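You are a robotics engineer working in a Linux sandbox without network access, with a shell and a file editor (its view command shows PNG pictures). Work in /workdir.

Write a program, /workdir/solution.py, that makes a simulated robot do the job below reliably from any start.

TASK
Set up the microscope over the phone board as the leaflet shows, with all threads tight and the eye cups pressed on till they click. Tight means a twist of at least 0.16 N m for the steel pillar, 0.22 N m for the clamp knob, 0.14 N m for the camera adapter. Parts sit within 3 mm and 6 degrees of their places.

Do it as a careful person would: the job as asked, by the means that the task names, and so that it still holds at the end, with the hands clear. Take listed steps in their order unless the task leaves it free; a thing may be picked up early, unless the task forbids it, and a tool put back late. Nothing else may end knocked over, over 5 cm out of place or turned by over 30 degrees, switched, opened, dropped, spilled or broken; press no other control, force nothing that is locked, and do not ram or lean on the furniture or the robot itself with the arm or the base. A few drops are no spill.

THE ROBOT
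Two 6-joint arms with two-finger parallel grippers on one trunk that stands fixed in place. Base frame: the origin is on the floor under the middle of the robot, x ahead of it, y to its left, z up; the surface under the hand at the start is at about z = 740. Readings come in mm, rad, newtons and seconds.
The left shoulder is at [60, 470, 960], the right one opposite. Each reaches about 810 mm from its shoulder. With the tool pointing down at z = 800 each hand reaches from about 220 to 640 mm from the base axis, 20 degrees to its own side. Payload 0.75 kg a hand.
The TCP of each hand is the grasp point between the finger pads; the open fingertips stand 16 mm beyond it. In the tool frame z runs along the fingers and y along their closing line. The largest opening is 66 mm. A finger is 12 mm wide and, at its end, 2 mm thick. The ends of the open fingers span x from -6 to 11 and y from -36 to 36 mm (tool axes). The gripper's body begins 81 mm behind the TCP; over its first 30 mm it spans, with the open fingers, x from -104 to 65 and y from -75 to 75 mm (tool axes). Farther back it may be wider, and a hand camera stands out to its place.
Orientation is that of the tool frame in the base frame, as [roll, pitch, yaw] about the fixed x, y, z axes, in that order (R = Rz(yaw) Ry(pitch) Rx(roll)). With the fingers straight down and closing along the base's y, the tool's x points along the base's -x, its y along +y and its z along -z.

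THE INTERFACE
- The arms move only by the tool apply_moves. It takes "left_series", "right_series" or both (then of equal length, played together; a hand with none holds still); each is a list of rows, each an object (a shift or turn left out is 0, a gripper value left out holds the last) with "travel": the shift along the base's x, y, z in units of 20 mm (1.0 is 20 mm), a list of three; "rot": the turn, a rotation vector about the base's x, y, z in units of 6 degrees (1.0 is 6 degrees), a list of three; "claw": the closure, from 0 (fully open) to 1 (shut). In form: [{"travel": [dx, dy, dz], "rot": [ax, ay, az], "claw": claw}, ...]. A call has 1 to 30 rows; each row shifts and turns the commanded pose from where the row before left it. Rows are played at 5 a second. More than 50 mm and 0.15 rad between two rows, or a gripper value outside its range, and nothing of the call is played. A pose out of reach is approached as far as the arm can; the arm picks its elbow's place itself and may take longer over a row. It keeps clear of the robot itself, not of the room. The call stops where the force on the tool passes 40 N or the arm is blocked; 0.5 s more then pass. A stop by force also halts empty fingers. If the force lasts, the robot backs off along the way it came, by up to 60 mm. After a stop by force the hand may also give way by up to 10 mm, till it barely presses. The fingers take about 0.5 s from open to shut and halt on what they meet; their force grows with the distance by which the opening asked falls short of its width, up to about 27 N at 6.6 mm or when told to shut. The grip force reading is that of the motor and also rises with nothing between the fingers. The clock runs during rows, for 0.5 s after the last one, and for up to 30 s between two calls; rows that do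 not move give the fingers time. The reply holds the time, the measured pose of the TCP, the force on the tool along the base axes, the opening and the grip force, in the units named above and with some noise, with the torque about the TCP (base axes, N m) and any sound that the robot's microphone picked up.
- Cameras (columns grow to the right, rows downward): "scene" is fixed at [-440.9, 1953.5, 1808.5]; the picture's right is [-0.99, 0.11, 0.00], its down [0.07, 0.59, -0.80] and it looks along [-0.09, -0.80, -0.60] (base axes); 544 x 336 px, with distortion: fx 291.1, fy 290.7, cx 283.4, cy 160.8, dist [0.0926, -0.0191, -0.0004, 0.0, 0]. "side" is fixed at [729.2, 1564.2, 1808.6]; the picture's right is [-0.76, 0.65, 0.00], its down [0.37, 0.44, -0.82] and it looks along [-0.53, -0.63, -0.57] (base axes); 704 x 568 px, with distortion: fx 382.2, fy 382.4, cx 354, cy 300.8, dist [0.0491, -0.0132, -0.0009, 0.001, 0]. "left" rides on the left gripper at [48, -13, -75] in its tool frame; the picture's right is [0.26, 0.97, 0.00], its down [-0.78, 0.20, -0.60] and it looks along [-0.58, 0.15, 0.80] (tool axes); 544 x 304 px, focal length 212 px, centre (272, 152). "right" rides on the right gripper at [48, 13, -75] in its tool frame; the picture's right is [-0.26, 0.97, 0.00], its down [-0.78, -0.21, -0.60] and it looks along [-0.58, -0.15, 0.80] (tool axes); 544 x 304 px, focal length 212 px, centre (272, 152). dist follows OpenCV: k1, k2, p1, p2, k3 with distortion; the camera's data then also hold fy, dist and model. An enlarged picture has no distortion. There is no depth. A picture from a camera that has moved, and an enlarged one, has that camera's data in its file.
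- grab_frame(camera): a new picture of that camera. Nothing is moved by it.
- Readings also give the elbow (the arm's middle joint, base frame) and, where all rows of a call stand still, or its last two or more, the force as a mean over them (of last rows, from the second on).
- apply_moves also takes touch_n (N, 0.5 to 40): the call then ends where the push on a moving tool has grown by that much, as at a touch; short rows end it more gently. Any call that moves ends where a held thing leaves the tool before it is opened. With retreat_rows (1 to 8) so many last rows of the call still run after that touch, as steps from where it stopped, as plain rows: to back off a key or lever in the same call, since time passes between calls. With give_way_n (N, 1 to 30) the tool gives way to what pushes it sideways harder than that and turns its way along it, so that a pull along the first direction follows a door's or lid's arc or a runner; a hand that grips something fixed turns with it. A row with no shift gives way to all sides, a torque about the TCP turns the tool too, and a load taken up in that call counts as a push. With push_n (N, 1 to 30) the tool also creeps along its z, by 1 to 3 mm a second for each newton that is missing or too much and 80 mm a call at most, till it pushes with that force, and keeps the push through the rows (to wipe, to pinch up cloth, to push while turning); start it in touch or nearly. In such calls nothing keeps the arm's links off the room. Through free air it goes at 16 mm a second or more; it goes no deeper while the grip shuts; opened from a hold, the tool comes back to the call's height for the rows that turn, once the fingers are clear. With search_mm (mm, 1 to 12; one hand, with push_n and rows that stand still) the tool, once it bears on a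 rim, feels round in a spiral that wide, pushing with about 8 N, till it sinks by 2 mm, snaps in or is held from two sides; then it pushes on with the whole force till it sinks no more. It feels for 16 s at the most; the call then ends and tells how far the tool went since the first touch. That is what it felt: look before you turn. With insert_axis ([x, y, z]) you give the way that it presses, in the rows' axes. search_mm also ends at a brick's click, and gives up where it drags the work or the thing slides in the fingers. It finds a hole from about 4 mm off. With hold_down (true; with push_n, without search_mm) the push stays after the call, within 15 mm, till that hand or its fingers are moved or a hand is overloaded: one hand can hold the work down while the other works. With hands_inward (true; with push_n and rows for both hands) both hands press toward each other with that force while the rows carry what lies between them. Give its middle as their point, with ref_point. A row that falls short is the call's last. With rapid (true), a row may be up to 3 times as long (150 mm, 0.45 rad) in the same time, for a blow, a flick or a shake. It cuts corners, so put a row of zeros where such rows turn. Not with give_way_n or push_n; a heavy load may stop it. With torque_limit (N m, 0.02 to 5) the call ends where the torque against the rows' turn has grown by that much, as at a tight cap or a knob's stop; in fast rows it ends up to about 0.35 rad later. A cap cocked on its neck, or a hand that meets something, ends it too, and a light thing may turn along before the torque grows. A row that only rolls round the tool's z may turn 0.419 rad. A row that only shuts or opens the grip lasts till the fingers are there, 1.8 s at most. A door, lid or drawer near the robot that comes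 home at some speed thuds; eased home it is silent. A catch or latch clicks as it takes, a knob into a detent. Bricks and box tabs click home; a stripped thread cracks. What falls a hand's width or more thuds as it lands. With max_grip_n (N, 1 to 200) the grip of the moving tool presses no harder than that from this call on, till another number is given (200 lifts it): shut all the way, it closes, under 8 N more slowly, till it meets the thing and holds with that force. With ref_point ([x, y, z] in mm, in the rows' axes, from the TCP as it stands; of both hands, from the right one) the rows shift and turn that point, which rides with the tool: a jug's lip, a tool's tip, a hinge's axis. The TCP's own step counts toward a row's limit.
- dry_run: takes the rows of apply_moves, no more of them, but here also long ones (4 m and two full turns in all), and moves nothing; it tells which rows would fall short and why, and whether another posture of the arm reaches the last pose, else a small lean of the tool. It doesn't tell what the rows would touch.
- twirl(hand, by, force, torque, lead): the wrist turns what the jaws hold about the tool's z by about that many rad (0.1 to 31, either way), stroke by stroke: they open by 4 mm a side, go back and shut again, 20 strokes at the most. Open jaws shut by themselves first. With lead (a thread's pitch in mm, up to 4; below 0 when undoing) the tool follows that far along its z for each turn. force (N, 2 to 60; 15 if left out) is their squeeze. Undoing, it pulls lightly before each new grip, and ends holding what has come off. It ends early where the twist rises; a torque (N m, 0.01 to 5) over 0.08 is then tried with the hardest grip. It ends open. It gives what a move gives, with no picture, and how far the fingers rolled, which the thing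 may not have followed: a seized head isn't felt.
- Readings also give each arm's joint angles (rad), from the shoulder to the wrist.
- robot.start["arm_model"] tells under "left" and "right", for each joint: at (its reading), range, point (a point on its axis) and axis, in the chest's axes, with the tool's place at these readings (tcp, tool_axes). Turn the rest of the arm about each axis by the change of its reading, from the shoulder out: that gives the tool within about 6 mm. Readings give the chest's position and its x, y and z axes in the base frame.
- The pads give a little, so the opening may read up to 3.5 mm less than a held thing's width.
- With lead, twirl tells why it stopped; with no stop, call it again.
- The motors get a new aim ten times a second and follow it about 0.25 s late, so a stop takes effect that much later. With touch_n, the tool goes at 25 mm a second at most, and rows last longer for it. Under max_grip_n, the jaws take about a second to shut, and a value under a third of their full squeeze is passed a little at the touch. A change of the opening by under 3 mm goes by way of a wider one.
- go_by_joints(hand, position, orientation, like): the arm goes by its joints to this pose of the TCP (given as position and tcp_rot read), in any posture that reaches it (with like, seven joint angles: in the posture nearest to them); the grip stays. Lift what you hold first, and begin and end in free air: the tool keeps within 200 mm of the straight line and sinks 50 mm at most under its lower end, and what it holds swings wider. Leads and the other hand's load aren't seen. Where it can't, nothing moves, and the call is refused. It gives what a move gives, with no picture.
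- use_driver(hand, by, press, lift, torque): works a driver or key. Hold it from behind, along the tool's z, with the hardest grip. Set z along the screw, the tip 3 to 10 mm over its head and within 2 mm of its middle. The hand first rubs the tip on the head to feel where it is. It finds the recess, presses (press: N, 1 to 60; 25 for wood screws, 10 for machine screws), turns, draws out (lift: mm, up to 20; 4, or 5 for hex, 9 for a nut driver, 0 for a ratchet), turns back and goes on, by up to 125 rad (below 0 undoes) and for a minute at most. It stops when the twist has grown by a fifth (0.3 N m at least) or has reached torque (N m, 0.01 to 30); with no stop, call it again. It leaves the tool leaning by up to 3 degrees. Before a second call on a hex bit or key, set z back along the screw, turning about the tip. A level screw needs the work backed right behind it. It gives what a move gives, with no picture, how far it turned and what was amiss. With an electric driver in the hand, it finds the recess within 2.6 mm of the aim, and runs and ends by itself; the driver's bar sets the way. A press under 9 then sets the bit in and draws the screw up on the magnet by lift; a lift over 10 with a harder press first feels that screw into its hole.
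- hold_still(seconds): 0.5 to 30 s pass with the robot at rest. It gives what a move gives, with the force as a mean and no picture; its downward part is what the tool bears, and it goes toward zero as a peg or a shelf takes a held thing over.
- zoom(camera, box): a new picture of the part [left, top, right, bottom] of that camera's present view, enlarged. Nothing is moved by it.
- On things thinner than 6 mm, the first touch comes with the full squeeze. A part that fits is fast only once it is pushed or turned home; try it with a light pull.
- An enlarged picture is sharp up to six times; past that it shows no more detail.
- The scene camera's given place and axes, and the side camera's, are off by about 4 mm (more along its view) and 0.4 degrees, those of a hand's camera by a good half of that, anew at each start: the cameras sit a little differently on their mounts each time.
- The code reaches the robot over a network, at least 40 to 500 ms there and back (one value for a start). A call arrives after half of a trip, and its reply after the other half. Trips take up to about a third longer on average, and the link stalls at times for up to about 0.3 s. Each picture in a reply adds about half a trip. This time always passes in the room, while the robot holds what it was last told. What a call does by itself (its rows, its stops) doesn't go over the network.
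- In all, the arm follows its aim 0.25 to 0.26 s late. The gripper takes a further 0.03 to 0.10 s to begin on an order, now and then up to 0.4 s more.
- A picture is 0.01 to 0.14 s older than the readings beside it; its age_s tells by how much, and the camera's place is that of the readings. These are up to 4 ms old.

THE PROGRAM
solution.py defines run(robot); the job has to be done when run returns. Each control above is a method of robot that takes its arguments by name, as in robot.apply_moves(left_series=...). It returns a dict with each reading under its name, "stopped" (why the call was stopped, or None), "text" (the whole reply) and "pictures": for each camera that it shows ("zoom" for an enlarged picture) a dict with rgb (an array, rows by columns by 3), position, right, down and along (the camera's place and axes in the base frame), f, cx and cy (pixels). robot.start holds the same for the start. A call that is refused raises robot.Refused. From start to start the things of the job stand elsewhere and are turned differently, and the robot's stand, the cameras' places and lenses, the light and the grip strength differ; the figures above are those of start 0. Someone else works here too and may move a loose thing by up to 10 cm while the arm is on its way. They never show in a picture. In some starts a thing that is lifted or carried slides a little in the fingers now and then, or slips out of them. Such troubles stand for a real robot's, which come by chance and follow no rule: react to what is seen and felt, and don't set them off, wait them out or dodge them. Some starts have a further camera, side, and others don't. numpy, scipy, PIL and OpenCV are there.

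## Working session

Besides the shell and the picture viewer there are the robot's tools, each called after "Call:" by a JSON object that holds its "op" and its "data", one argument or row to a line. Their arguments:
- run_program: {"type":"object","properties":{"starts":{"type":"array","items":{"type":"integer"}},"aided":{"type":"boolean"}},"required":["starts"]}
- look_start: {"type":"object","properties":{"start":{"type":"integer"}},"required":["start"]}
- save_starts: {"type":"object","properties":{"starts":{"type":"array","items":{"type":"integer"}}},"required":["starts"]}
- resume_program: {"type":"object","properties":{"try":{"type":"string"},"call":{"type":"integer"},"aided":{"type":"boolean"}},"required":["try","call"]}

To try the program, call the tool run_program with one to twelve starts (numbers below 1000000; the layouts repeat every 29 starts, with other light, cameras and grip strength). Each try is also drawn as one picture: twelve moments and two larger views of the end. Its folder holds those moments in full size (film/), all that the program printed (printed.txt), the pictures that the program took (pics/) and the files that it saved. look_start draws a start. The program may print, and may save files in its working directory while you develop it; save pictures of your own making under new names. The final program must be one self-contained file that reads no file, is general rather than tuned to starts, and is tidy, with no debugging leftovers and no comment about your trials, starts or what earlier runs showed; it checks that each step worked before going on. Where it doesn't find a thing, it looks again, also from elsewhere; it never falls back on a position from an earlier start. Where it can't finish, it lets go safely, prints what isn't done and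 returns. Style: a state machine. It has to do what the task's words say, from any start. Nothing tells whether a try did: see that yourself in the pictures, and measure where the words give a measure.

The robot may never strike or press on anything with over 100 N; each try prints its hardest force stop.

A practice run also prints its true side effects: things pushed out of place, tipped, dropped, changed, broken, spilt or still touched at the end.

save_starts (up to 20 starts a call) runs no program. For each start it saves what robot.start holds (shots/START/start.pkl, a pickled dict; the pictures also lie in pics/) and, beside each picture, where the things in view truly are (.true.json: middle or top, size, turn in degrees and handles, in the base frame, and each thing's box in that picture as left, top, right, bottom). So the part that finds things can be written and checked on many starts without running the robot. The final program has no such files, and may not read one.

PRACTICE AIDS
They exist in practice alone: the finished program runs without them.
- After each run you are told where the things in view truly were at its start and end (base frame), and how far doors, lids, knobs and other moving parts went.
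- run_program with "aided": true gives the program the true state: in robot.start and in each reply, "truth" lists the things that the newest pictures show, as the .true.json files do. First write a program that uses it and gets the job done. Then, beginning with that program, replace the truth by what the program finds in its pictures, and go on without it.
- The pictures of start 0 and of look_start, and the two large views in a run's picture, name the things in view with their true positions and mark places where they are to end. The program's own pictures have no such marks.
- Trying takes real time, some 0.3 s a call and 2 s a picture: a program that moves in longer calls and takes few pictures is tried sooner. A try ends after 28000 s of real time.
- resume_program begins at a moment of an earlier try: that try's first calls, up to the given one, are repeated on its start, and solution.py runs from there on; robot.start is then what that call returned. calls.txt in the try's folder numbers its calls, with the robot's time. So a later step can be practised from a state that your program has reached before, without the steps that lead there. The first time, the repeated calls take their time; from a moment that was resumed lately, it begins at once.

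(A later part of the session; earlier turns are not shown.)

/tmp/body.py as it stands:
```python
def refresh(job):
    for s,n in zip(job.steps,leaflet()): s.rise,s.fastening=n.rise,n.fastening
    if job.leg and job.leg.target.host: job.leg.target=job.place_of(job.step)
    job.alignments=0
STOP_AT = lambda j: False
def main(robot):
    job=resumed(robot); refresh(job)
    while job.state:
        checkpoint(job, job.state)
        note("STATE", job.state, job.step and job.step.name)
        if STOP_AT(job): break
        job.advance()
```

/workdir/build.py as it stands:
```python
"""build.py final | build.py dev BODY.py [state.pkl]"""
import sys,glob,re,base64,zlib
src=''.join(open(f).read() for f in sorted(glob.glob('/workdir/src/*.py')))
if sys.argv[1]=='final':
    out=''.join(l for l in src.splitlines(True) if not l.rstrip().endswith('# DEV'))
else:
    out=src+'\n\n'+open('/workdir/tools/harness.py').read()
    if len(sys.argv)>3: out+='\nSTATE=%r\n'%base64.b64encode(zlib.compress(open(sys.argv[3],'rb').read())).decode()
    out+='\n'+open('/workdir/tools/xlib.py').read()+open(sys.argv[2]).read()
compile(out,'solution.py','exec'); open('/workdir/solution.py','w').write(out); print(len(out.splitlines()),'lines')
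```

```bash
cd /workdir; ls; wc -l src/*; cat tools/new.sh; cat tools/harness.py; cat tools/body_r.py; ls runs | tail -8
```

```text
build.py
leaflet_a.png
leaflet_b.png
pics
runs
shots
solution.py
src
start0
tools
   116 src/10_geometry.py
   251 src/20_shape.py
   158 src/25_parts.py
   383 src/30_vision.py
   259 src/40_arm.py
   140 src/50_scene.py
    82 src/55_calibration.py
   195 src/60_survey.py
   236 src/70_plan.py
   447 src/80_skills.py
   397 src/90_job.py
  2664 total
#!/bin/bash
# new.sh 'lambda job: ...' [body]
python3 - "${1:-lambda j: False}" "${2:-/workdir/tools/body_r.py}" <<'PY'
import sys
open('/tmp/body.py','w').write(open(sys.argv[2]).read().replace('%STOP%',sys.argv[1]))
PY
cd /workdir; python3 build.py dev /tmp/body.py
# ---------------------------------------------------------------- development harness
import pickle, time, zlib, base64, io, traceback, hashlib
np.set_printoptions(precision=2, suppress=True, linewidth=200)
class Dev:
    robot = None; count = 0; t0 = time.process_time(); shots = 0; quiet = False; dir = ''; state = ''
def overlay(fit, text=''):
    ims = []
    for pic in fit.pictures[:4]:
        im = (255 * (pic.rgb[..., ::-1] / 255.) ** 0.7).astype(np.uint8)
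        for b in fit.bodies:
            x, px, n, w, _ = pic.outline(b, fit.solids)
            if len(x) == 0: continue
            pl, cl = pic.crossings(px, n, 3); hit = (cl * np.exp(-0.5 * (pl / 1.2) ** 2)).max(1)
            for p, h in zip(px, hit):
                cv2.circle(im, tuple(np.round(p * 16).astype(int).tolist()), 12, (0, 255, 0) if h > 0.35 else (0, 0, 255), -1, cv2.LINE_AA, 4)
        ims.append(im[::-1, ::-1].copy())
    im = np.vstack(ims); cv2.putText(im, text[:70], (3, 14), 0, 0.45, (0, 255, 255), 1)
    return im
def fmt(a):
    if isinstance(a, (float, np.floating)): return '%.2f' % a
    return str(a).replace('\n', ' ')
def note(*args, fit=None):
    text = ' '.join(fmt(a) for a in args)
    tag = ''
    if fit is not None and not Dev.quiet:
        Dev.shots += 1; tag = 'f%03d ' % Dev.shots
        cv2.imwrite(Dev.dir + 'f%03d.jpg' % Dev.shots, overlay(fit, tag + text), [cv2.IMWRITE_JPEG_QUALITY, 88])
    with open(Dev.dir + 'notes.txt', 'a') as f:
        f.write('[%d %.0fs cpu%.0f] %s%s\n' % (Dev.count, Dev.robot.time if Dev.robot else 0, time.process_time() - Dev.t0, tag, text))
class Logged:
    def __init__(self, robot):
        self._r, self.Refused, self.start, self.time, self.truth = robot, robot.Refused, robot.start, 0, []
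        Dev.robot = self; self._log('start', {}, robot.start)
    def _log(self, name, kw, r):
        if isinstance(r, dict):
            self.time = r.get('time_s', self.time); self.truth = r.get('truth', self.truth)
            r = dict(r); r['pictures'] = {k: {**p, 'rgb': hashlib.md5(np.ascontiguousarray(p['rgb'])).hexdigest()} for k, p in r.get('pictures', {}).items()}
        with open(Dev.dir + 'calls.pkl', 'ab') as f: pickle.dump((name, kw, r), f)
    def __getattr__(self, name):
        def call(**kw):
            Dev.count += 1
            try: r = getattr(self._r, name)(**kw)
            except self.Refused as e:
                self._log(name, kw, str(e)); note('REFUSED', name, str(e)[:200]); raise
            self._log(name, kw, r)
            known = ('time_s', 'position', 'tcp_rot', 'force', 'moment', 'grip_width', 'joint angles', 'elbow', 'chest axes', 'joints allow', 'head pan')
            odd = [l for l in r['text'].split('\n') if not any(k in l.split(':')[0] for k in known)]
            if name not in ('zoom', 'grab_frame') and (odd or r['stopped']): note('REPLY', name, r['stopped'], ' | '.join(odd)[:400])
            return r
        return call
class Packer(pickle.Pickler):
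    def persistent_id(self, o):
        if isinstance(o, Logged): return 'robot'
        if isinstance(o, Shape):
            for k, s in SHAPES.items():
                if s is o: return 'shape:' + k
        if isinstance(o, Picture): return 'none'
        if isinstance(o, type) and globals().get(o.__name__) is o and o.__module__ == Dev.__module__: return 'class:' + o.__name__
class Unpacker(pickle.Unpickler):
    def persistent_load(self, k):
        if k == 'robot': return Dev.robot
        if k == 'none': return None
        return SHAPES[k[6:]] if k.startswith('shape:') else globals()[k[6:]]
def log_move(arm, way, load, push, rows):
    with open(Dev.dir + 'moves.pkl', 'ab') as f: pickle.dump(dict(n=Dev.count, arm=arm.name, goal=arm.goal, aim=arm.aim, q=arm.q, way=way, load=load, push=push, rows=rows, trim=arm.trim, state=Dev.state), f)
def save_survey(pictures):
    pickle.dump([dict(rgb=cv2.imencode('.png',p.rgb)[1],T=p.T,f=p.f,centre=p.centre,tint=p.tint,blockers=[b.T for b in p.blockers]) for p in pictures],open(Dev.dir+'survey%04d.pkl'%Dev.count,'wb'))
def checkpoint(state, tag):
    Dev.state = tag
    with open(Dev.dir + 'state_%04d_%s.pkl' % (Dev.count, tag.replace(' ', '_')), 'wb') as f: Packer(f).dump((Dev.count, state))
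def restore(data=None):
    Dev.count, state = Unpacker(io.BytesIO(data or zlib.decompress(base64.b64decode(STATE)))).load()
    return state
def run(robot):
    try: main(Logged(robot))
    except Exception: note(traceback.format_exc()); print(traceback.format_exc()[-150:])
STOP_AT = %STOP%
def main(robot):
    job=restore() if 'STATE' in globals() else Job(robot)
    for a in job.rig.arms:
        if a.name+'_position' in robot.start and 'STATE' in globals(): a.read(robot.start)
    while job.state:
        checkpoint(job, job.state)
        note("STATE", job.state, job.step and job.step.name)
        if STOP_AT(job): break
        job.advance()
028_start14
028_start16
028_start9
029_start9
030_start9
031_start9
032_start9
033_start9
```

```bash
cd /workdir; cat src/90_job.py
```

```text
# --------------------------------------------------------------------------
# The job
# --------------------------------------------------------------------------

class Step:
    """One part of the leaflet: `on` is the number of the step that brings its host, or None for the base."""

    def __init__(self, name, on, seat, rise, **fastening):
        self.name, self.on, self.seat, self.rise, self.fastening = name, on, seat, rise, fastening
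        self.thing, self.done, self.fast = None, False, False


def leaflet():
    return [
        Step("stage mat", None, shift(STAGE_X, 0, PLATE), 3),
        Step("phone board", 0, shift(0, 0, 8), 1.2),
        Step("spot lamp", None, shift(STAGE_X, SOCKET_Y, PLATE) @ turn_z(-90 * DEG), 16),
        Step("spot lamp", None, shift(STAGE_X, -SOCKET_Y, PLATE) @ turn_z(90 * DEG), 16),
        Step("steel pillar", None, shift(STUD_X, 0, PLATE), 14.2, catch=6.3, pitch=1.5, twist=0.16),
        Step("red collar", 4, shift(0, 0, 95.3), 64),
        Step("focus arm", 4, shift(0, 0, 120.3), 39),
        Step("brass washer", 4, shift(0, 0, 160.3), 12.7),
        Step("clamp knob", 4, shift(0, 0, 165.3), 8.5, catch=6.9, pitch=1.25, twist=0.22),
        Step("microscope head", 6, shift(RING_X, 0, -26), 44),
        Step("camera adapter", 9, shift(PORT_X, 0, 110), 8.2, catch=4.2, pitch=1.5, twist=0.14),
        Step("blue camera", 10, shift(0, 0, 14), 20),
        Step("eyepiece", 9, TUBES[0] @ shift(0, 0, -22.3), 22.3),
        Step("eyepiece", 9, TUBES[1] @ shift(0, 0, -22.3), 22.3),
        Step("eye cup", 12, shift(0, 0, 44), 6, click=True),
        Step("eye cup", 13, shift(0, 0, 44), 6, click=True),
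    ]


HEAD, ADAPTER = 9, 10


class Job:
    """A state machine: each state is a method that returns the name of the next one."""

    PATIENCE = 7

    def __init__(self, robot):
        self.rig, self.scene, self.steps = Rig(robot), Scene(), leaflet()
        self.planner, self.hands = Planner(self.rig, self.scene), Hands(self.scene)
        self.state, self.calibration, self.bare, self.step, self.leg = "find_base", None, None, None, None
        self.edges, self.cleared, self.alignments, self.mishaps, self.clicks = None, False, 0, 0, 0

    def run(self):
        while self.state:
            self.advance()

    def advance(self):
        try:
            self.state = getattr(self, self.state)()
        except Trouble as trouble:
            print(f"In the state '{self.state}': {trouble}.")
            note("TROUBLE", self.state, trouble)  # DEV
            self.mishaps += 1
            if self.mishaps > self.PATIENCE:
                self.state = {"give_up": "finish", "finish": None}.get(self.state, "give_up")
            elif self.leg and self.state != "finish":
                self.state = "recover"

    def find_base(self):
        rig, scene, arm = self.rig, self.scene, self.rig.right
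        scene.blocks = [block((185, -900, 700), (900, 900, 915)), block((680, -900, 700), (1000, 900, 1030)),
                        block((-200, -900, 700), (1000, -610, 1600))]
        for each in rig.arms:
            each.sync()
        for spot in ((480, -110), (440, -250), (440, 20), (560, -110)):
            scene.go(arm, self.nearest_view(arm, scene.viewpoints(arm, np.r_[spot, TABLE], 310, 370, OPEN)), OPEN)
            picture = arm.snap()
            start = picture.T
            for _, T, _ in Search([picture], [], np.array([185.0, -700.0])).candidates("base", lambda cells: cells[..., 0] < 700, 4):
                self.scene.base, picture.T = Thing("base", T), start
                self.calibration = Calibration(rig, self.scene.base)
                if self.calibration.learn(arm, picture):
                    return "calibrate"
        raise Trouble("the base was not found")

    @staticmethod
    def nearest_view(arm, postures):
        if not len(postures):
            raise Trouble(f"the {arm.name} arm has nowhere to look from")
        return min(postures, key=lambda q: norm((q - arm.goal) * LEVERS) + 1500 * arm.camera(q)[2, 2])

    def calibrate(self):
        scene, calibration = self.scene, self.calibration
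        for arm in self.rig.arms:
            for _ in range(14):
                postures = scene.viewpoints(arm, self.scene.base.middle, 240, 380, OPEN, 55 * DEG)
                scene.go(arm, calibration.most_telling(arm, postures), OPEN)
                calibration.learn(arm, arm.snap(self.scene.base.corners(10 if calibration.count(arm) > 2 else 45)))
                if calibration.count(arm, fingers=True) < 2:
                    calibration.learn_fingers(arm, arm.snap(box=[136, 40, 408, 192]))
                if calibration.count(arm) >= 7:
                    break
            else:
                raise Trouble(f"the {arm.name} arm could not be calibrated")
            note(arm.name, arm.errors[:6] / DEG, arm.errors[6:12], arm.errors[12:] / DEG, self.scene.base.T[:2, 3], heading(self.scene.base.T) / DEG)  # DEV
        scene.things = [scene.base]
        return "survey"

    def scan(self, cells):
        """Pictures that between them show these cells of the table."""
        pictures, left = [], np.ones(len(cells), bool)
        for arm in sorted(self.rig.arms, key=lambda each: each.parked):
            other = [each for each in self.rig.arms if each is not arm][0]
            own = np.linalg.norm(cells - arm.shoulder, axis=1) < np.linalg.norm(cells - other.shoulder, axis=1) + 60
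            lens = self.rig.blank(EYE, finger_bodies(inv(arm.mount()), 0), 152)
            for _ in range(8):
                wanted = cells[left & own]
                if not len(wanted):
                    break
                targets = wanted[self.scene.random.choice(len(wanted), 4)]
                postures = np.vstack([self.scene.viewpoints(arm, t, 280, 400, 0, 45 * DEG, 22 * DEG)[:40] for t in targets])
                shown = [self.shown(lens, arm.camera(q), cells) for q in postures]
                gains = [(s & left).sum() - norm((q - arm.goal) * LEVERS) / 150 for s, q in zip(shown, postures)]
                if not shown or not (shown[np.argmax(gains)] & left & own).any():
                    break
                self.scene.go(arm, postures[np.argmax(gains)], 0)
                pictures += [arm.snap(box=[u, 0, u + 272, 152]) for u in (0, 272)]
                left &= ~shown[np.argmax(gains)]
                note("scan", arm.name, left.sum(), (left & own).sum())  # DEV
                if (left & own).sum() < 0.02 * len(cells):
                    break
        return pictures

    @staticmethod
    def shown(lens, camera, cells):
        good = np.ones(len(cells), bool)
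        for points in (cells, cells + 40 * UP):
            local = apply(inv(camera), points)
            pixels = lens.project(local)
            good &= (local[:, 2] > 50) & lens.inside(pixels, 8) & (lens.sample(lens.clear * 1.0, pixels[:, None] / 2)[:, 0, 0] > 0.9)
        return good & (np.linalg.norm(local, axis=1) < 520) & (unit(camera[:3, 3] - cells)[:, 2] > 0.6)

    def look_for(self, names, where):
        """Scans that part of the table for the named things; returns those found and the search."""
        cells = table_grid(35, (215, -660), (740, 450)).reshape(-1, 3)
        pictures = self.scan(cells[where(cells)])
        save_survey(pictures)  # DEV
        search = Search(pictures, self.scene.things, self.edges)
        least = max(0.52 - 0.03 * self.mishaps, 0.43)
        return search.find(names, lambda cells: where(cells) & (cells[..., 0] < 800), least), search

    def survey(self):
        scene = self.scene
        missing = Counter([step.name for step in self.steps] + ["leaflet", "lamp holder"])
        missing -= Counter(thing.name for thing in scene.things)
        found, search = self.look_for(list(missing.elements()), lambda cells: cells[..., 0] > 0)
        scene.things, self.edges = scene.things + found, search.low
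        missing -= Counter(thing.name for thing in found)
        if set(missing) & set(HOLDS) or ("leaflet" in missing and not self.mishaps):
            raise Trouble("not yet found: " + ", ".join(missing))
        scene.blocks = search.blocks() + scene.blocks[1:2] * ("leaflet" in missing)
        self.bare = search.cells[cv2.erode(search.bare.astype(np.uint8), np.ones((13, 13))) > 0][::3]
        self.bare, self.mishaps = self.bare[(self.bare[:, :2] > self.edges + 35).all(1)], 0
        note("blocks", [np.r_[b.shape.low[:2], b.shape.high[:2]].astype(int).tolist() for b in self.scene.blocks])  # DEV
        return "clear"

    def loose(self):
        """The parts that still lie on the table."""
        return [thing for thing in self.scene.things if thing.name in HOLDS and not thing.host]

    def in_the_way(self, thing, built):
        """The part that has to be moved now so that this one can be taken when its turn comes."""
        def cost(obstacles):
            return self.planner.costs(thing, Place(thing.T), obstacles).min()
        names, around = [step.name for step in self.steps], self.scene.obstacles(thing)
        turn, others = names.index(thing.name), [other for other in self.loose() if other is not thing]
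        gone = [other for other in others if names.index(other.name) <= turn]
        later = cost([body for body in around if body not in gone] + built[:turn])
        others.sort(key=lambda other: norm(other.middle - thing.middle))
        for k, mover in enumerate([thing] + others[:4] if later > 7 else []):
            if cost([body for body in around if body not in others[:k]]) + 6 < later:
                return mover

    def layout(self):
        """Each step's part where the leaflet has it."""
        built = []
        for step in self.steps:
            built.append(Thing(step.name, (self.scene.base if step.on is None else built[step.on]).T @ step.seat))
        return built

    def clear(self):
        """Moves parts aside that the growing stand or a neighbour would put out of reach."""
        built = self.layout()
        for thing in self.loose():
            mover = self.in_the_way(thing, built)
            if mover:
                self.step = next(step for step in self.steps if step.name == mover.name and not step.done)
                target = Place(self.step.seat, built[self.step.on] if self.step.on is not None else self.scene.base,
                               self.step.rise)
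                away = np.min([np.linalg.norm(self.bare - T[:3, 3], axis=1) for T in (thing.T, built[4].T)], axis=0)
                cost, self.leg = self.planner.plan(mover, Place(mover.T), target, self.bare[away > 190], False)
                if np.isfinite(cost):
                    note(*self.leg.info, "aside for", thing.name)  # DEV
                    return "take"
        self.cleared = True
        return "plan"

    def place_of(self, step):
        host = self.scene.base if step.on is None else self.steps[step.on].thing
        return Place(step.seat, host, step.rise, **step.fastening)

    def plan(self):
        """Chooses the next carry. Of two like parts and their two places, the handiest pair comes first."""
        steps, self.leg = [step for step in self.steps if not step.done], None
        limit = 1.5 if self.steps[ADAPTER].done and not self.steps[ADAPTER + 1].done else 8.0 if steps else 2.1
        if self.steps[ADAPTER].done and self.alignments < 5 and self.astray() > limit + 0.2 * self.alignments:
            return "align"
        if not steps:
            return "finish"
        if not self.cleared:
            return "clear"
        steps = [step for step in steps if step.name == steps[0].name]
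        free = [t for t in self.scene.named(steps[0].name) if not any(t is step.thing for step in self.steps)]
        pairs = [(step, step.thing) for step in steps if step.thing] or list(itertools.product(steps, free))
        threaded = self.engaged(*pairs[0])
        for direct in (True, threaded or None):
            ways = [self.planner.plan(thing, Place(thing.seat, thing.host, step.rise) if thing.host else Place(thing.T),
                                      self.place_of(step), self.bare, direct) + (step,) for step, thing in pairs]
            cost, leg, self.step = min(ways, key=lambda way: way[0])
            if cost < Planner.STOP + 4:
                break
        if not np.isfinite(cost):
            raise Trouble(f"no way was found to bring the {self.step.name} to its place")
        note(*leg.info)  # DEV
        self.leg, self.step.thing = leg, leg.thing
        return "seize" if threaded else "take"

    def engaged(self, step, thing):
        """Whether the part has been turned into its thread."""
        if not (thing.host and thing.turned):
            return False
        return thing.turned < 4 * np.pi or offset(step.seat, thing.seat)[2] < self.place_of(step).catch - 1.5

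    def take(self):
        self.hands.take(self.leg)
        return "hover"

    def seize(self):
        leg = self.leg
        leg.pick = leg.put
        leg.goal = self.hands.seize(leg) @ inv(leg.thing.seat) @ leg.target.seat @ leg.put
        leg.arm.held.weight = 0.0
        return "screw"

    def hover(self):
        self.hands.hover(self.leg)
        return "put"

    def put(self):
        leg, self.clicks = self.leg, self.rig.clicks
        if not leg.target.host:
            self.hands.lower(leg)
            return "release"
        self.hands.insert(leg)
        self.scene.mount(leg.thing, leg.target.host, leg.target.seat)
        return "screw" if leg.target.twist else "press" if leg.target.click else "release"

    def screw(self):
        Screwing(self.hands, self.leg).run()
        self.leg.fast = True
        return "release"

    def press(self):
        self.leg.fast = self.hands.press(self.leg, self.clicks)
        return "release"

    def release(self):
        leg = self.leg
        self.hands.let_go(leg)
        if not leg.target.host:
            self.hands.eyes.on_table(leg.arm, leg.thing)
            return "plan"
        self.scene.mount(leg.thing, leg.target.host, leg.target.seat)
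        return "check"

    def check(self):
        leg, eyes = self.leg, self.hands.eyes
        picture = leg.arm.snap(leg.thing.corners(25))
        if leg.target.twist or leg.target.click:
            eyes.find_stand(leg.arm)
        if not self.judge(eyes.on_stand(leg.arm, picture, leg.thing, spread(1.5, 3, 2, 3))[1]):
            raise Trouble(f"the {leg.thing.name} does not seem to sit right")
        return "plan"

    def judge(self, seat):
        """Tells whether the part sits in the leg's place. A step is done once its part sits and is fast."""
        leg, step = self.leg, self.step
        miss = offset(leg.target.seat, seat)
        note("CHECK", leg.thing.name, miss * D6, truth(leg.thing.name)[-1:])  # DEV
        sits = (leg.thing.host is leg.target.host and norm(miss[:2]) < 2.3 and abs(miss[2]) < 1.9
                and norm(miss[3:5]) < 4 * DEG and (abs(miss[5]) < 4.5 * DEG or leg.thing.name in SWIVELS))
        if not sits:
            self.scene.mount(leg.thing, leg.thing.host, seat)
        elif leg.target.seat is step.seat and (leg.fast or leg.target.click or self.mishaps > 3):
            step.done, step.fast, self.mishaps, self.alignments = True, leg.fast, 0, 0
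        return sits

    def astray(self):
        """How far the head and its eye cups are from their places over the base, at worst."""
        points = [(0, 0, 0), (RING_X / 3, 0, 0)] + [apply(tube, (0, 0, 32)) for tube in TUBES]
        misses = apply(self.steps[HEAD].thing.T, points) - apply(self.layout()[HEAD].T, points)
        return np.linalg.norm(misses, axis=1).max()

    def align(self):
        head, self.alignments = self.steps[HEAD], self.alignments + 1
        place = Place(inv(self.scene.base.T) @ self.layout()[HEAD].T, self.scene.base)
        self.leg = self.planner.guide(head.thing, place)
        self.hands.align(self.leg)
        for step in (self.steps[head.on], head):
            self.scene.mount(step.thing, step.thing.host, step.seat)
        self.hands.eyes.find_stand(self.leg.arm)
        note("ALIGNED", self.astray(), np.array([heading(t.T) / DEG for t in (self.scene.base, self.steps[6].thing, head.thing)]), truth("focus arm"), truth("microscope head"))  # DEV
        return "plan"

    def recover(self):
        """Gets the hand clear after a mishap. A part that is still held is tried again, and then put
        down to be taken anew; any other is looked for."""
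        leg, hands = self.leg, self.hands
        hands.withdraw(leg)
        if hands.carries(leg):
            hands.eyes.find_stand(leg.arm)
            leg.tries += 1
            if leg.tries > 1:
                self.planner.failures.append((leg.arm, leg.goal @ leg.hold.T @ shift(0, 0, -BACK)))
                self.leg = self.planner.aside(leg, self.bare)
            return "hover"
        self.planner.failures.append((leg.arm, leg.source.T @ leg.pick @ leg.hold.T @ shift(0, 0, -BACK)))
        return "inspect" if leg.thing.host or norm((leg.thing.middle - self.scene.base.middle)[:2]) < 130 else "seek"

    def inspect(self):
        """Takes a second look at a part that should be on the stand."""
        leg, eyes, last = self.leg, self.hands.eyes, self.leg.thing.T
        eyes.find_stand(leg.arm)
        if leg.thing is self.steps[HEAD].thing and self.steps[HEAD].done:
            return "plan"
        if not leg.thing.host and leg.target.host:
            self.scene.mount(leg.thing, leg.target.host, leg.target.seat)
        for play in (spread(1.5, 3, 2, 3), spread(4, 7, 6, 8)) if leg.thing.host else ():
            with contextlib.suppress(Lost):
                self.judge(eyes.on_stand(leg.arm, eyes.view(leg.arm, [leg.thing], 130, 230, 30), leg.thing, play)[1])
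                return "plan"
        self.scene.mount(leg.thing, None, None)
        leg.thing.T = last
        return "seek"

    def seek(self):
        """Looks for a part that was moved or has fallen: round its last place first, then all over the table."""
        scene, thing = self.scene, self.leg.thing
        last, blocks, things = thing.middle, scene.blocks, scene.things
        top = thing.shape.high[2] if thing.shape.high[2] > 85 else 45
        scene.blocks = blocks + [block((-125, -125, 0), (125, 125, top), shift(*last[:2], TABLE))]
        scene.things = [t for t in things if t is not thing and not (
            t.name == "board rest" and thing.name == "phone board")]
        try:
            for reach in (150, 150, 1000):
                found = self.look_for([thing.name], lambda cells: np.linalg.norm(cells[..., :2] - last[:2], axis=-1) < reach)[0]
                if found:
                    thing.T, things = found[0].T, scene.things + [thing] + found[1:]
                    return "plan"
        finally:
            scene.blocks, scene.things = blocks, things
        raise Trouble(f"the {thing.name} was not found again")

    def give_up(self):
        """Puts down what is held, if there is a place for it."""
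        if self.leg:
            self.hands.withdraw(self.leg)
            if self.hands.carries(self.leg):
                leg = self.planner.aside(self.leg, self.bare)
                self.scene.go(leg.arm, leg.arm.solve(leg.tool(20)))
                self.hands.lower(leg)
                self.hands.let_go(leg)
        return "finish"

    def finish(self):
        for arm in self.rig.arms:
            self.scene.park(arm)

    def report(self):
        left = [f"the {step.name} is not in its place" if not step.done else f"the {step.name} may not be fast"
                for step in self.steps if not (step.done and step.fast)]
        if self.steps[ADAPTER].done and self.astray() > 3:
            left.append(f"the head stands {self.astray():.1f} mm off its place")
        print("Not done: " + "; ".join(left) + "." if left else "The microscope is set up.")


def run(robot):
    job = Job(robot)
    job.run()
    job.report()
```

```bash
cd /workdir; cat src/80_skills.py
```

```text
# --------------------------------------------------------------------------
# Skills: looking, taking, fitting, screwing
# --------------------------------------------------------------------------

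class Lost(Trouble):
    """A thing is not where it was thought to be."""


class Grip:
    """A part between the fingers, at the pose T in the tool frame."""

    def __init__(self, thing, hold, T):
        self.thing, self.hold, self.T, self.weight = thing, hold, T, WEIGHTS.get(thing.name, 0.3)

    def balls(self):
        patches = self.thing.shape.patches[::3]
        return np.c_[apply(self.T, patches[:, :3] - 2 * patches[:, 3:6]), np.full(len(patches), 3.0)]


class Eyes:
    """Measures poses with a hand's camera. They come out in that arm's own reckoning,
    so what is left of its calibration errors cancels."""

    def __init__(self, scene):
        self.scene = scene

    def on_table(self, arm, thing):
        picture = arm.snap(thing.corners(14))
        seen = Thing(thing.name, thing.T)
        fit = Fit([picture], [seen], [looseness(seen, 3.5, 5.0)], [t for t in self.scene.things if t is not thing])
        fit.run()
        note("table", thing.name, fit.share(seen), offset(thing.T, seen.T) * D6, fit=fit)  # DEV
        if fit.share(seen) < 0.5:
            raise Lost(f"the {thing.name} is not where it was")
        thing.T = seen.T
        return thing.T

    def in_hand(self, arm, picture):
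        """Measures how the part sits between the fingers, where it may have slid or swung."""
        grip, best = arm.held, (0.0, None)
        others = [t for t in self.scene.things if t is not grip.thing]
        for slack, swing in ((1, 0), (3, 0), (3, 18), (3, -18), (3, 40), (3, -40), (3, 65), (3, -65)):
            pad = picture.tool @ grip.hold.pad
            seen = Body(grip.thing.shape, pad @ turn_y(swing * DEG) @ inv(grip.hold.pad) @ grip.T)
            cov = np.diag((np.array([1.5 * slack, 0.4, 1.5 * slack, DEG, 3 * DEG * slack, 1.2 * DEG]) ** 2))
            fit = Fit([picture], [seen], [Unknown(pad, cov, [seen])], others)
            fit.run()
            T = unspun(grip.thing, inv(picture.tool) @ seen.T, grip.T)
            note("hand", grip.thing.name, slack, swing, fit.share(seen), offset(grip.T, T) * D6, "open", arm.opening, fit=fit)  # DEV
            if fit.share(seen) > best[0] + 0.04:
                best = fit.share(seen), T
            if best[0] > (0.68 if slack == 1 else 0.56):
                break
        if best[0] < 0.45:
            raise Trouble(f"the {grip.thing.name} is not seen in the hand")
        grip.T = best[1]

    def on_stand(self, arm, picture, thing, play, certain=False, swing=0.0):
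        """Fits the picture to the stand, with each part within its play and the swivels within `swing`
        degrees more, and lets the stand follow what was seen. Returns one thing's pose for this arm and
        its pose on its host. Too little showing of it or, where it is `certain` to be there, of the
        whole stand, counts as a loss."""
        camera, scene = picture.T, self.scene
        stand = {t: Body(t.shape, t.T) for t in scene.stand()}
        others = [stand.get(t, t) for t in scene.things if not (arm.held and t is arm.held.thing)]
        picture.blockers = self.blockers(arm)
        about, movers = pose(p=picture.tool[:3, 3]), {}
        for mover in [t for t in stand if t is thing or t.name in PLAY]:
            riders = [stand[t] for t in stand if mover in t.chain()]
            if mover is thing or sum(picture.outline(rider, others)[3].sum() for rider in riders) > 3:
                turns = swing * (1 + SWIVELS.index(mover.name)) if mover.name in SWIVELS else 0
                cov = (play if mover is thing else PLAY[mover.name]) + spread(0, 0, 0, turns)
                movers[mover] = Unknown(mover.T, cov, riders)
                for host in set(mover.chain()[1:]) & set(movers):
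                    movers[host].children.append(movers[mover])
        unknowns = [Unknown(about, spread(1.5, 1.2, 0.3, 0.5), [picture])] + list(movers.values())
        if thing is scene.base and play[0, 0] > 4:
            unknowns.append(unknowns.pop(0))
        fit, seen = Fit([picture], list(stand.values()), unknowns, others), stand[thing]
        if play[0, 0] > 50:
            fit.glance(0)
        fit.run()
        T, change = unspun(thing, seen.T, movers[thing].start), camera @ inv(picture.T)
        note("stand", thing.name, fit.share(seen), fit.share(*stand.values()), "of %.0f" % fit.support.get(id(seen), (0, 0))[1], "arm", offset(thing.T, change @ thing.T) * D6, "play", offset(movers[thing].start, T) * D6, "swivel", np.array([offset(u.start, u.T)[5] / DEG for t, u in movers.items() if t.name in SWIVELS]), fit=fit)  # DEV
        picture.T = camera
        if (fit.share(*stand.values()) if certain else fit.share(seen)) < 0.45:
            raise Lost(f"the {thing.name} is not where it was")
        for mover, unknown in movers.items():
            if mover is scene.base or mover.name in PLAY:
                scene.follow(mover, offset(unknown.start, unknown.T))
        scene.slide(change, about[:3, 3], 0.7)
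        return change @ T, thing.host and inv(stand[thing.host].T) @ T

    def track(self, arm, picture, thing):
        """The pose of a part of the stand for this arm."""
        play = PLAY.get(thing.name, spread(0.3, 0.3, 0.15, 0.05))
        try:
            return self.on_stand(arm, picture, thing, play, True)[0]
        except Lost:
            return self.on_stand(arm, picture, thing, play, True, 4.0)[0]

    @staticmethod
    def blockers(arm):
        """What rides with the hand's camera, in its axes."""
        back = inv(arm.mount())
        load = [Body(arm.held.thing.shape, back @ arm.held.T, 0.8)] if arm.held else []
        return finger_bodies(back, arm.opening) + load

    def sight(self, arm, q, thing):
        """How much of the thing's edges the hand's camera would show at this posture."""
        others = [t for t in self.scene.things if not (arm.held and t is arm.held.thing)]
        return arm.rig.blank(arm.camera(q), self.blockers(arm)).outline(thing, others)[3].sum()

    def view(self, arm, things, near, far, margin):
        """A picture of the things from a nearby spot that shows much of each."""
        corners = np.vstack([thing.corners(margin) for thing in things])
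        postures = self.scene.viewpoints(arm, corners.mean(0), near, far, arm.opening, 58 * DEG)
        postures = sorted(postures, key=lambda q: norm((q - arm.goal) * LEVERS))[:48:4]
        if not postures:
            raise Lost(f"the {arm.name} arm has nowhere to look at the {things[0].name} from")
        self.scene.go(arm, max(postures, key=lambda q: np.prod([1 + self.sight(arm, q, t) for t in things])))
        return arm.snap(corners)

    def find_stand(self, arm):
        """Measures the whole stand anew, since twisting and pressing shift the base and turn the swivels."""
        base = self.scene.base
        chief = [base] + [t for t in self.scene.stand() if t.name in SWIVELS]
        for reach in (4.0, 4.0, 15.0, 30.0):
            with contextlib.suppress(Lost):
                picture = self.view(arm, chief, 220, 320, 2 * reach)
                self.on_stand(arm, picture, base, spread(reach, 0.3, 0.1, reach / 2), swing=4.0)
                return self.on_stand(arm, picture, base, spread(1, 0.3, 0.1, 0.5))
        raise Trouble("the base is not where it was")


def unspun(thing, T, like):
    """A round thing's turn about its axis cannot be seen, so it keeps the one it had."""
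    return T @ turn_z(-offset(like, T)[5]) if thing.name in ROUND else T


class Hands:
    def __init__(self, scene):
        self.scene, self.eyes = scene, Eyes(scene)

    @staticmethod
    def reach(arm, T, limit=0.7, speed=60.0, **options):
        """Goes straight to a tool pose and settles there."""
        def miss(tool):
            change = offset(T, tool)
            return norm(change[:3]) + 40 * norm(change[3:])
        arm.slide(T, speed, **options)
        if miss(arm.tool()) > 10:
            raise Blocked(f"something is in the {arm.name} hand's way")
        arm.settle(miss, limit)

    @staticmethod
    def holds(arm, width):
        return width - 5 < arm.opening < width + 2.5

    def close(self, arm, width):
        arm.fingers(width + 2, 0)
        note("close", arm.opening, width, arm.grip)  # DEV
        if not self.holds(arm, width):
            raise Lost("the fingers did not close on the part")

    def locate(self, arm, thing):
        if not thing.host:
            return self.eyes.on_table(arm, thing)
        return self.eyes.on_stand(arm, arm.snap(thing.corners(20)), thing, spread(1, 2, 1.5, 2))[0]

    def seize(self, leg):
        """Closes the hand on the part where it is, and returns that pose."""
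        arm, thing, grasp = leg.arm, leg.thing, leg.pick @ leg.hold.T
        self.scene.go(arm, arm.solve(thing.T @ grasp @ shift(0, 0, -BACK)), leg.hold.opening)
        T = self.locate(arm, thing)
        self.reach(arm, T @ grasp @ shift(0, 0, -BACK / 2), 4.0)
        self.reach(arm, T @ grasp, 1.1, 40)
        self.close(arm, leg.hold.width)
        held = inv(arm.tool()) @ T @ leg.pick
        held[1, 3] -= (held @ leg.hold.T @ leg.hold.pad)[1, 3]
        arm.held = Grip(thing, leg.hold, held)
        return T

    def take(self, leg):
        arm, thing = leg.arm, leg.thing
        self.seize(leg)
        self.scene.mount(thing, None, None)
        thing.turned, thing.twists = 0.0, []
        arm.slide(leg.source.lifted(leg.source.rise + 25) @ arm.tool(arm.goal), 45)
        note("lifted lag", (arm.goal - arm.q) * 1000, arm.force)  # DEV
        self.look_at_load(arm, arm.snap(Body(thing.shape, arm.tool() @ arm.held.T).corners(6)))

    def look_at_load(self, arm, picture):
        if not self.holds(arm, arm.held.hold.width):
            raise Lost(f"the {arm.held.thing.name} slipped out")
        self.eyes.in_hand(arm, picture)

    def look(self, leg):
        """Measures the held part and its place in one picture."""
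        arm, place = leg.arm, leg.target
        mouth = apply(place.T, list(itertools.product((-32, 32), (-32, 32), (place.rise - 22, place.rise))))
        picture = arm.snap(np.vstack([mouth, Body(leg.thing.shape, arm.tool() @ arm.held.T).corners(5)]))
        self.look_at_load(arm, picture)
        if place.host:
            leg.goal = self.eyes.track(arm, picture, place.host) @ place.seat @ leg.put

    def hover(self, leg):
        """Brings the part over its place, by way of a spot from which the camera sees that place."""
        arm, place = leg.arm, leg.target
        leg.goal = place.T @ leg.put
        above = place.lifted(place.rise + 16) @ leg.goal @ inv(arm.held.T)
        back = unit((arm.mount()[:3, 2] @ above[:3, :3].T) * (-1, -1, 0))
        spots = arm.solve(np.array([pose(p=d * (apply(turn_z(a * DEG), back) + 0.2 * UP)) @ above for d, a in (
            (0, 0), (30, 0), (45, 70), (45, -70), (60, 0), (80, 70), (80, -70))]))
        usable = (leeway(spots) > 0.1) & (self.scene.room(arm, spots) > 6)
        sights = np.array([self.eyes.sight(arm, q, place.host) if place.host else 0 for q in spots]) * usable
        spot = np.argmax(sights >= min(0.6 * sights.max(), 40))
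        note("sights", sights)  # DEV
        self.scene.go(arm, spots[spot])
        self.look(leg)
        way = arm.solve(np.array([leg.tool(height) for height in (place.rise + 16, place.rise, 0)]))
        gaps = self.scene.gaps(*arm.balls(way, leg.hold.width + 2), self.scene.obstacles(leg.thing))
        if leeway(way).min() < -0.03 or gaps.min() < -3.5:
            leg.tries += 2
            raise Trouble(f"the {leg.thing.name} sits badly in the hand")
        if spot:
            self.scene.go(arm, way[0])

    def lower(self, leg):
        """Sets the part down on the table."""
        arm = leg.arm
        self.reach(arm, shift(0, 0, 4) @ leg.tool(0), 2.5)
        arm.slide(shift(0, 0, -2) @ leg.tool(0), 12)

    def insert(self, leg):
        """Feels the part into its place. Where it bears on the rim, it is lifted and tried a little aside."""
        arm, place = leg.arm, leg.target
        for k in range(12):
            side = 0.65 * np.sqrt(max(k - 1, 0)) * np.array([np.cos(2.4 * k), np.sin(2.4 * k)]) * (not place.shallow)
            leg.goal = leg.goal @ shift(*side, 0)
            self.descend(leg)
            note("try", k, side, leg.foot())  # DEV
            if self.lay(leg) if place.shallow else self.feed(leg, 6 + 4 * (k > 5)):
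                return
            arm.slide(leg.tool(place.rise + 13), 35)
            arm.sync()
            self.look(leg)
        raise Trouble(f"the {leg.thing.name} does not go in")

    @staticmethod
    def descend(leg):
        """Comes down to just over the rim in steps, each of which takes out some of the last one's miss."""
        for height in (8, 4.5, 2, 5, 2, 5, 2):
            leg.arm.slide(leg.tool(leg.target.rise + height), 30)
            leg.arm.correct(0.4)
            if height < 3 and norm(leg.foot()[:2]) < 1.2:
                break

    def lay(self, leg):
        """Lowers a flat part between its rims, and sees whether it got there."""
        leg.arm.slide(leg.tool(-2), 10)
        self.look(leg)
        foot = leg.foot()
        note("  lay", foot, leg.arm.force)  # DEV
        return abs(foot[:2]).max() < 0.55 + 0.2 * leg.target.rise and foot[2] < 0.4 + leg.target.rise / 2

    def feed(self, leg, most):
        """Moves the part down its axis, giving way to the sides. Where it is held up, the hand pushes
        harder, on the rim with a little over `most` newtons; tells whether the part got home."""
        arm, place, force = leg.arm, leg.target, 0.0
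        height, bottom, deep = place.rise, place.catch, place.rise - 5
        for _ in range(16):
            step = 16 if height < deep else 2
            try:
                arm.slide(leg.tool(max(height - step, bottom - 1)), 8 + step,
                          push=-force * leg.goal[:3, 2] if force else None)
            except Blocked:
                force += 3.5
            before, height = height, leg.foot()[2]
            note("  feed", force, leg.foot(), offset(leg.goal, arm.tool() @ arm.held.T)[3:] / DEG, arm.force, arm.opening)  # DEV
            if not self.holds(arm, leg.hold.width):
                raise Lost(f"the {leg.thing.name} slipped out")
            sinks = height < before - 0.4 * min(step, 3)
            if (force and sinks) or height < deep:
                leg.comply()
            if sinks:
                force = min(force, 3.5)
            elif force > 3 and height < bottom + min(2.5, 0.5 + (place.rise - bottom) / 3):
                return True
            elif force > (10 if height < deep else most):
                return False
            else:
                force += 3.5
        return False

    def press(self, leg, heard):
        """Presses the part on, harder each time, till the robot has heard more clicks than before."""
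        for force in (5, 9, 13):
            if leg.arm.rig.clicks > heard:
                break
            leg.arm.slide(leg.tool(0), 12, push=-force * leg.goal[:3, 2])
            note("press", force, leg.foot(), leg.arm.force, leg.arm.rig.clicks)  # DEV
        return leg.arm.rig.clicks > heard

    def align(self, leg):
        """Grips the head and moves it, with the focus arm, to where it belongs over the base."""
        arm, head, force = leg.arm, leg.thing, 0.0
        correction = inv(head.T) @ leg.target.T
        leg.goal = self.seize(leg) @ correction
        arm.held.weight = 0.0
        for _ in range(14):
            arm.slide(leg.tool(0), 20, push=force * leg.goal[:3, 1])
            miss = leg.foot()[1]
            note("  align", force, leg.foot(), offset(leg.goal, arm.tool() @ arm.held.T)[3:] / DEG, arm.force)  # DEV
            if abs(miss) < 0.4:
                break
            force = np.clip(force * (force * miss < 0) - np.clip(0.7 * miss, -1.5, 1.5), -8, 8)
        self.let_go(leg)

    def let_go(self, leg):
        """Eases off, opens and draws back."""
        arm, grip = leg.arm, leg.arm.held
        here = arm.tool()
        grip.thing.T, arm.held = here @ grip.T, None
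        arm.fingers(grip.hold.opening)
        arm.slide(here @ shift(0, 0, -BACK), 50)

    def withdraw(self, leg):
        """Draws a carried part out of its place, or the open hand off the part."""
        arm = leg.arm
        if self.carries(leg):
            foot = leg.foot()
            if norm(foot[:2]) < 15 and foot[2] < leg.target.rise + 14:
                arm.slide(leg.tool(leg.target.rise + 16, foot[:2]), 35)
            return
        if arm.held and not leg.thing.host:
            leg.thing.T = arm.tool() @ arm.held.T
        arm.held = None
        arm.fingers(leg.hold.opening)
        if leg.thing.shape.distance(apply(inv(leg.thing.T) @ arm.tool(), [TIP * UP]))[0] < 12:
            with contextlib.suppress(Trouble):
                arm.slide(arm.tool() @ shift(0, 0, -BACK), 50)

    def carries(self, leg):
        return bool(leg.arm.held) and not leg.thing.host and self.holds(leg.arm, leg.hold.width)


class Screwing:
    """Turns a part in by swinging the whole hand round its axis, stroke by stroke. The joints'
    friction shows in the twist that is read, so the twist counts from what the free turns gave."""

    PIECE, PROBE = 33 * DEG, 11 * DEG

    def __init__(self, hands, leg):
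        self.hands, self.leg, self.arm, self.scene = hands, leg, leg.arm, hands.scene
        self.thing, self.lead = leg.thing, leg.target.pitch / (2 * np.pi)
        self.mount()
        on, back = swings(self.scene, self.arm, leg.thing, leg.hold, leg.goal, leg.target.catch)
        self.low, self.high = -min(on[0], 170 * DEG), min(back[0], 170 * DEG)
        note("sweep", self.low / DEG, self.high / DEG)  # DEV
        if self.high - self.low < 30 * DEG:
            raise Trouble(f"there is no room to turn the {leg.thing.name}")

    def mount(self):
        self.scene.mount(self.thing, self.leg.target.host, self.leg.target.seat @ shift(0, 0, self.height))

    def grasp(self, angle, height):
        return self.leg.goal @ shift(0, 0, height) @ turn_z(angle) @ self.leg.hold.T

    @property
    def angle(self):
        return heading(inv(self.leg.goal) @ self.arm.tool() @ inv(self.leg.hold.T))

    @property
    def height(self):
        return max(self.leg.target.catch - self.lead * self.thing.turned, 0)

    def rise(self, k):
        """By how much the k-th twist from the end exceeds that of the free turns near its angle."""
        if len(self.thing.twists) < 9:
            return 0.0
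        angles, twists = np.array(self.thing.twists).T
        near = np.argsort(abs(angles[:-3] - angles[-k]))[:max(6, len(twists) // 3)]
        return twists[-k] - np.median(twists[near])

    def homeward(self):
        """A small shift against the swing of the focus arm, if the thread rides on that."""
        for host in self.leg.target.host.chain():
            if host.name == "focus arm":
                return host.T[:3, 1] * np.clip(45 * heading(host.seat), -2, 2)
        return np.zeros(3)

    def tight(self):
        """Whether the twist is well over the one asked for, or has been over it for long."""
        rises = np.array([self.rise(k) for k in range(1, 7)]) / self.leg.target.twist
        return rises[:3].min() > 0.6 and (rises[:3].mean() > 1.35 or rises.mean() > 1.15)

    def stroke(self):
        """One swing in pieces, short ones where the twist rises; tells whether the part is tight."""
        arm, leg = self.arm, self.leg
        start, first, done = inv(leg.goal) @ arm.tool(), self.angle, 0.0
        way = inv(leg.goal)[:3, :3] @ self.homeward()
        while first - done > self.low + 3 * DEG:
            left = first - done - self.low
            piece = left / np.ceil(left / (self.PROBE if self.rise(1) > 0.55 * leg.target.twist else self.PIECE))
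            path = arm.solve(np.array([leg.goal @ pose(p=way * min(a, 1) - self.lead * a * UP) @ turn_z(-a) @ start
                                       for a in done + np.linspace(0, piece, 10)]))
            arm.follow(arm.timed(path, 150), push=-2.5 * UP)
            done, self.thing.turned = done + piece, self.thing.turned + piece
            lever = (arm.tool() - leg.goal)[:3, 3] / 1000
            self.thing.twists.append((first - done, arm.moment[2] + np.cross(lever, arm.force)[2]))
            note("  piece %.0f at %.0f twist %.2f rise %.2f" % (self.thing.turned / DEG, (first - done) / DEG, self.thing.twists[-1][1], self.rise(1)), (arm.tool() - arm.tool(arm.goal))[:3, 3], arm.opening)  # DEV
            if self.tight():
                return True
            if not self.hands.holds(arm, leg.hold.width):
                break
        return False

    def regrip(self):
        """Lets go, swings back, finds the axis again and closes on it."""
        arm, leg, thing = self.arm, self.leg, self.leg.thing
        arm.held = None
        self.mount()
        arm.fingers(leg.hold.width + 14)
        path = arm.solve(np.array([self.grasp(a, self.height) for a in np.linspace(self.angle, self.high, 30)]))
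        arm.follow(arm.timed(path, 230))
        with contextlib.suppress(Lost):
            own, seat = self.hands.eyes.on_stand(arm, arm.snap(thing.corners(25)), thing, spread(0.3, 1.2, 0.1, 0.01),
                                                 swing=1.5)
            note("height", self.height, (inv(leg.target.seat) @ seat)[2, 3], truth(thing.name))  # DEV
            leg.goal = leg.goal @ shift(*apply(inv(leg.goal) @ own, leg.hold.point)[:2], 0)
        self.hands.reach(arm, self.grasp(self.high, self.height), 2.0)
        self.hands.close(arm, leg.hold.width)
        point = apply(leg.goal, leg.hold.point + self.height * UP)
        leg.goal = pose(p=-apply(inv(arm.tool()), point)[1] * arm.tool()[:3, 1] * (1, 1, 0)) @ leg.goal
        arm.held = Grip(thing, leg.hold, inv(arm.tool()) @ leg.goal @ shift(0, 0, self.height))
        arm.held.weight = 0.0

    def run(self):
        most = max(self.leg.target.catch / self.lead, self.thing.turned - 2 * np.pi) + 4 * np.pi
        self.arm.held.weight *= 0.5
        while not self.stroke():
            if self.thing.turned > most:
                raise Trouble(f"the {self.leg.thing.name} does not get tight")
            self.regrip()
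```

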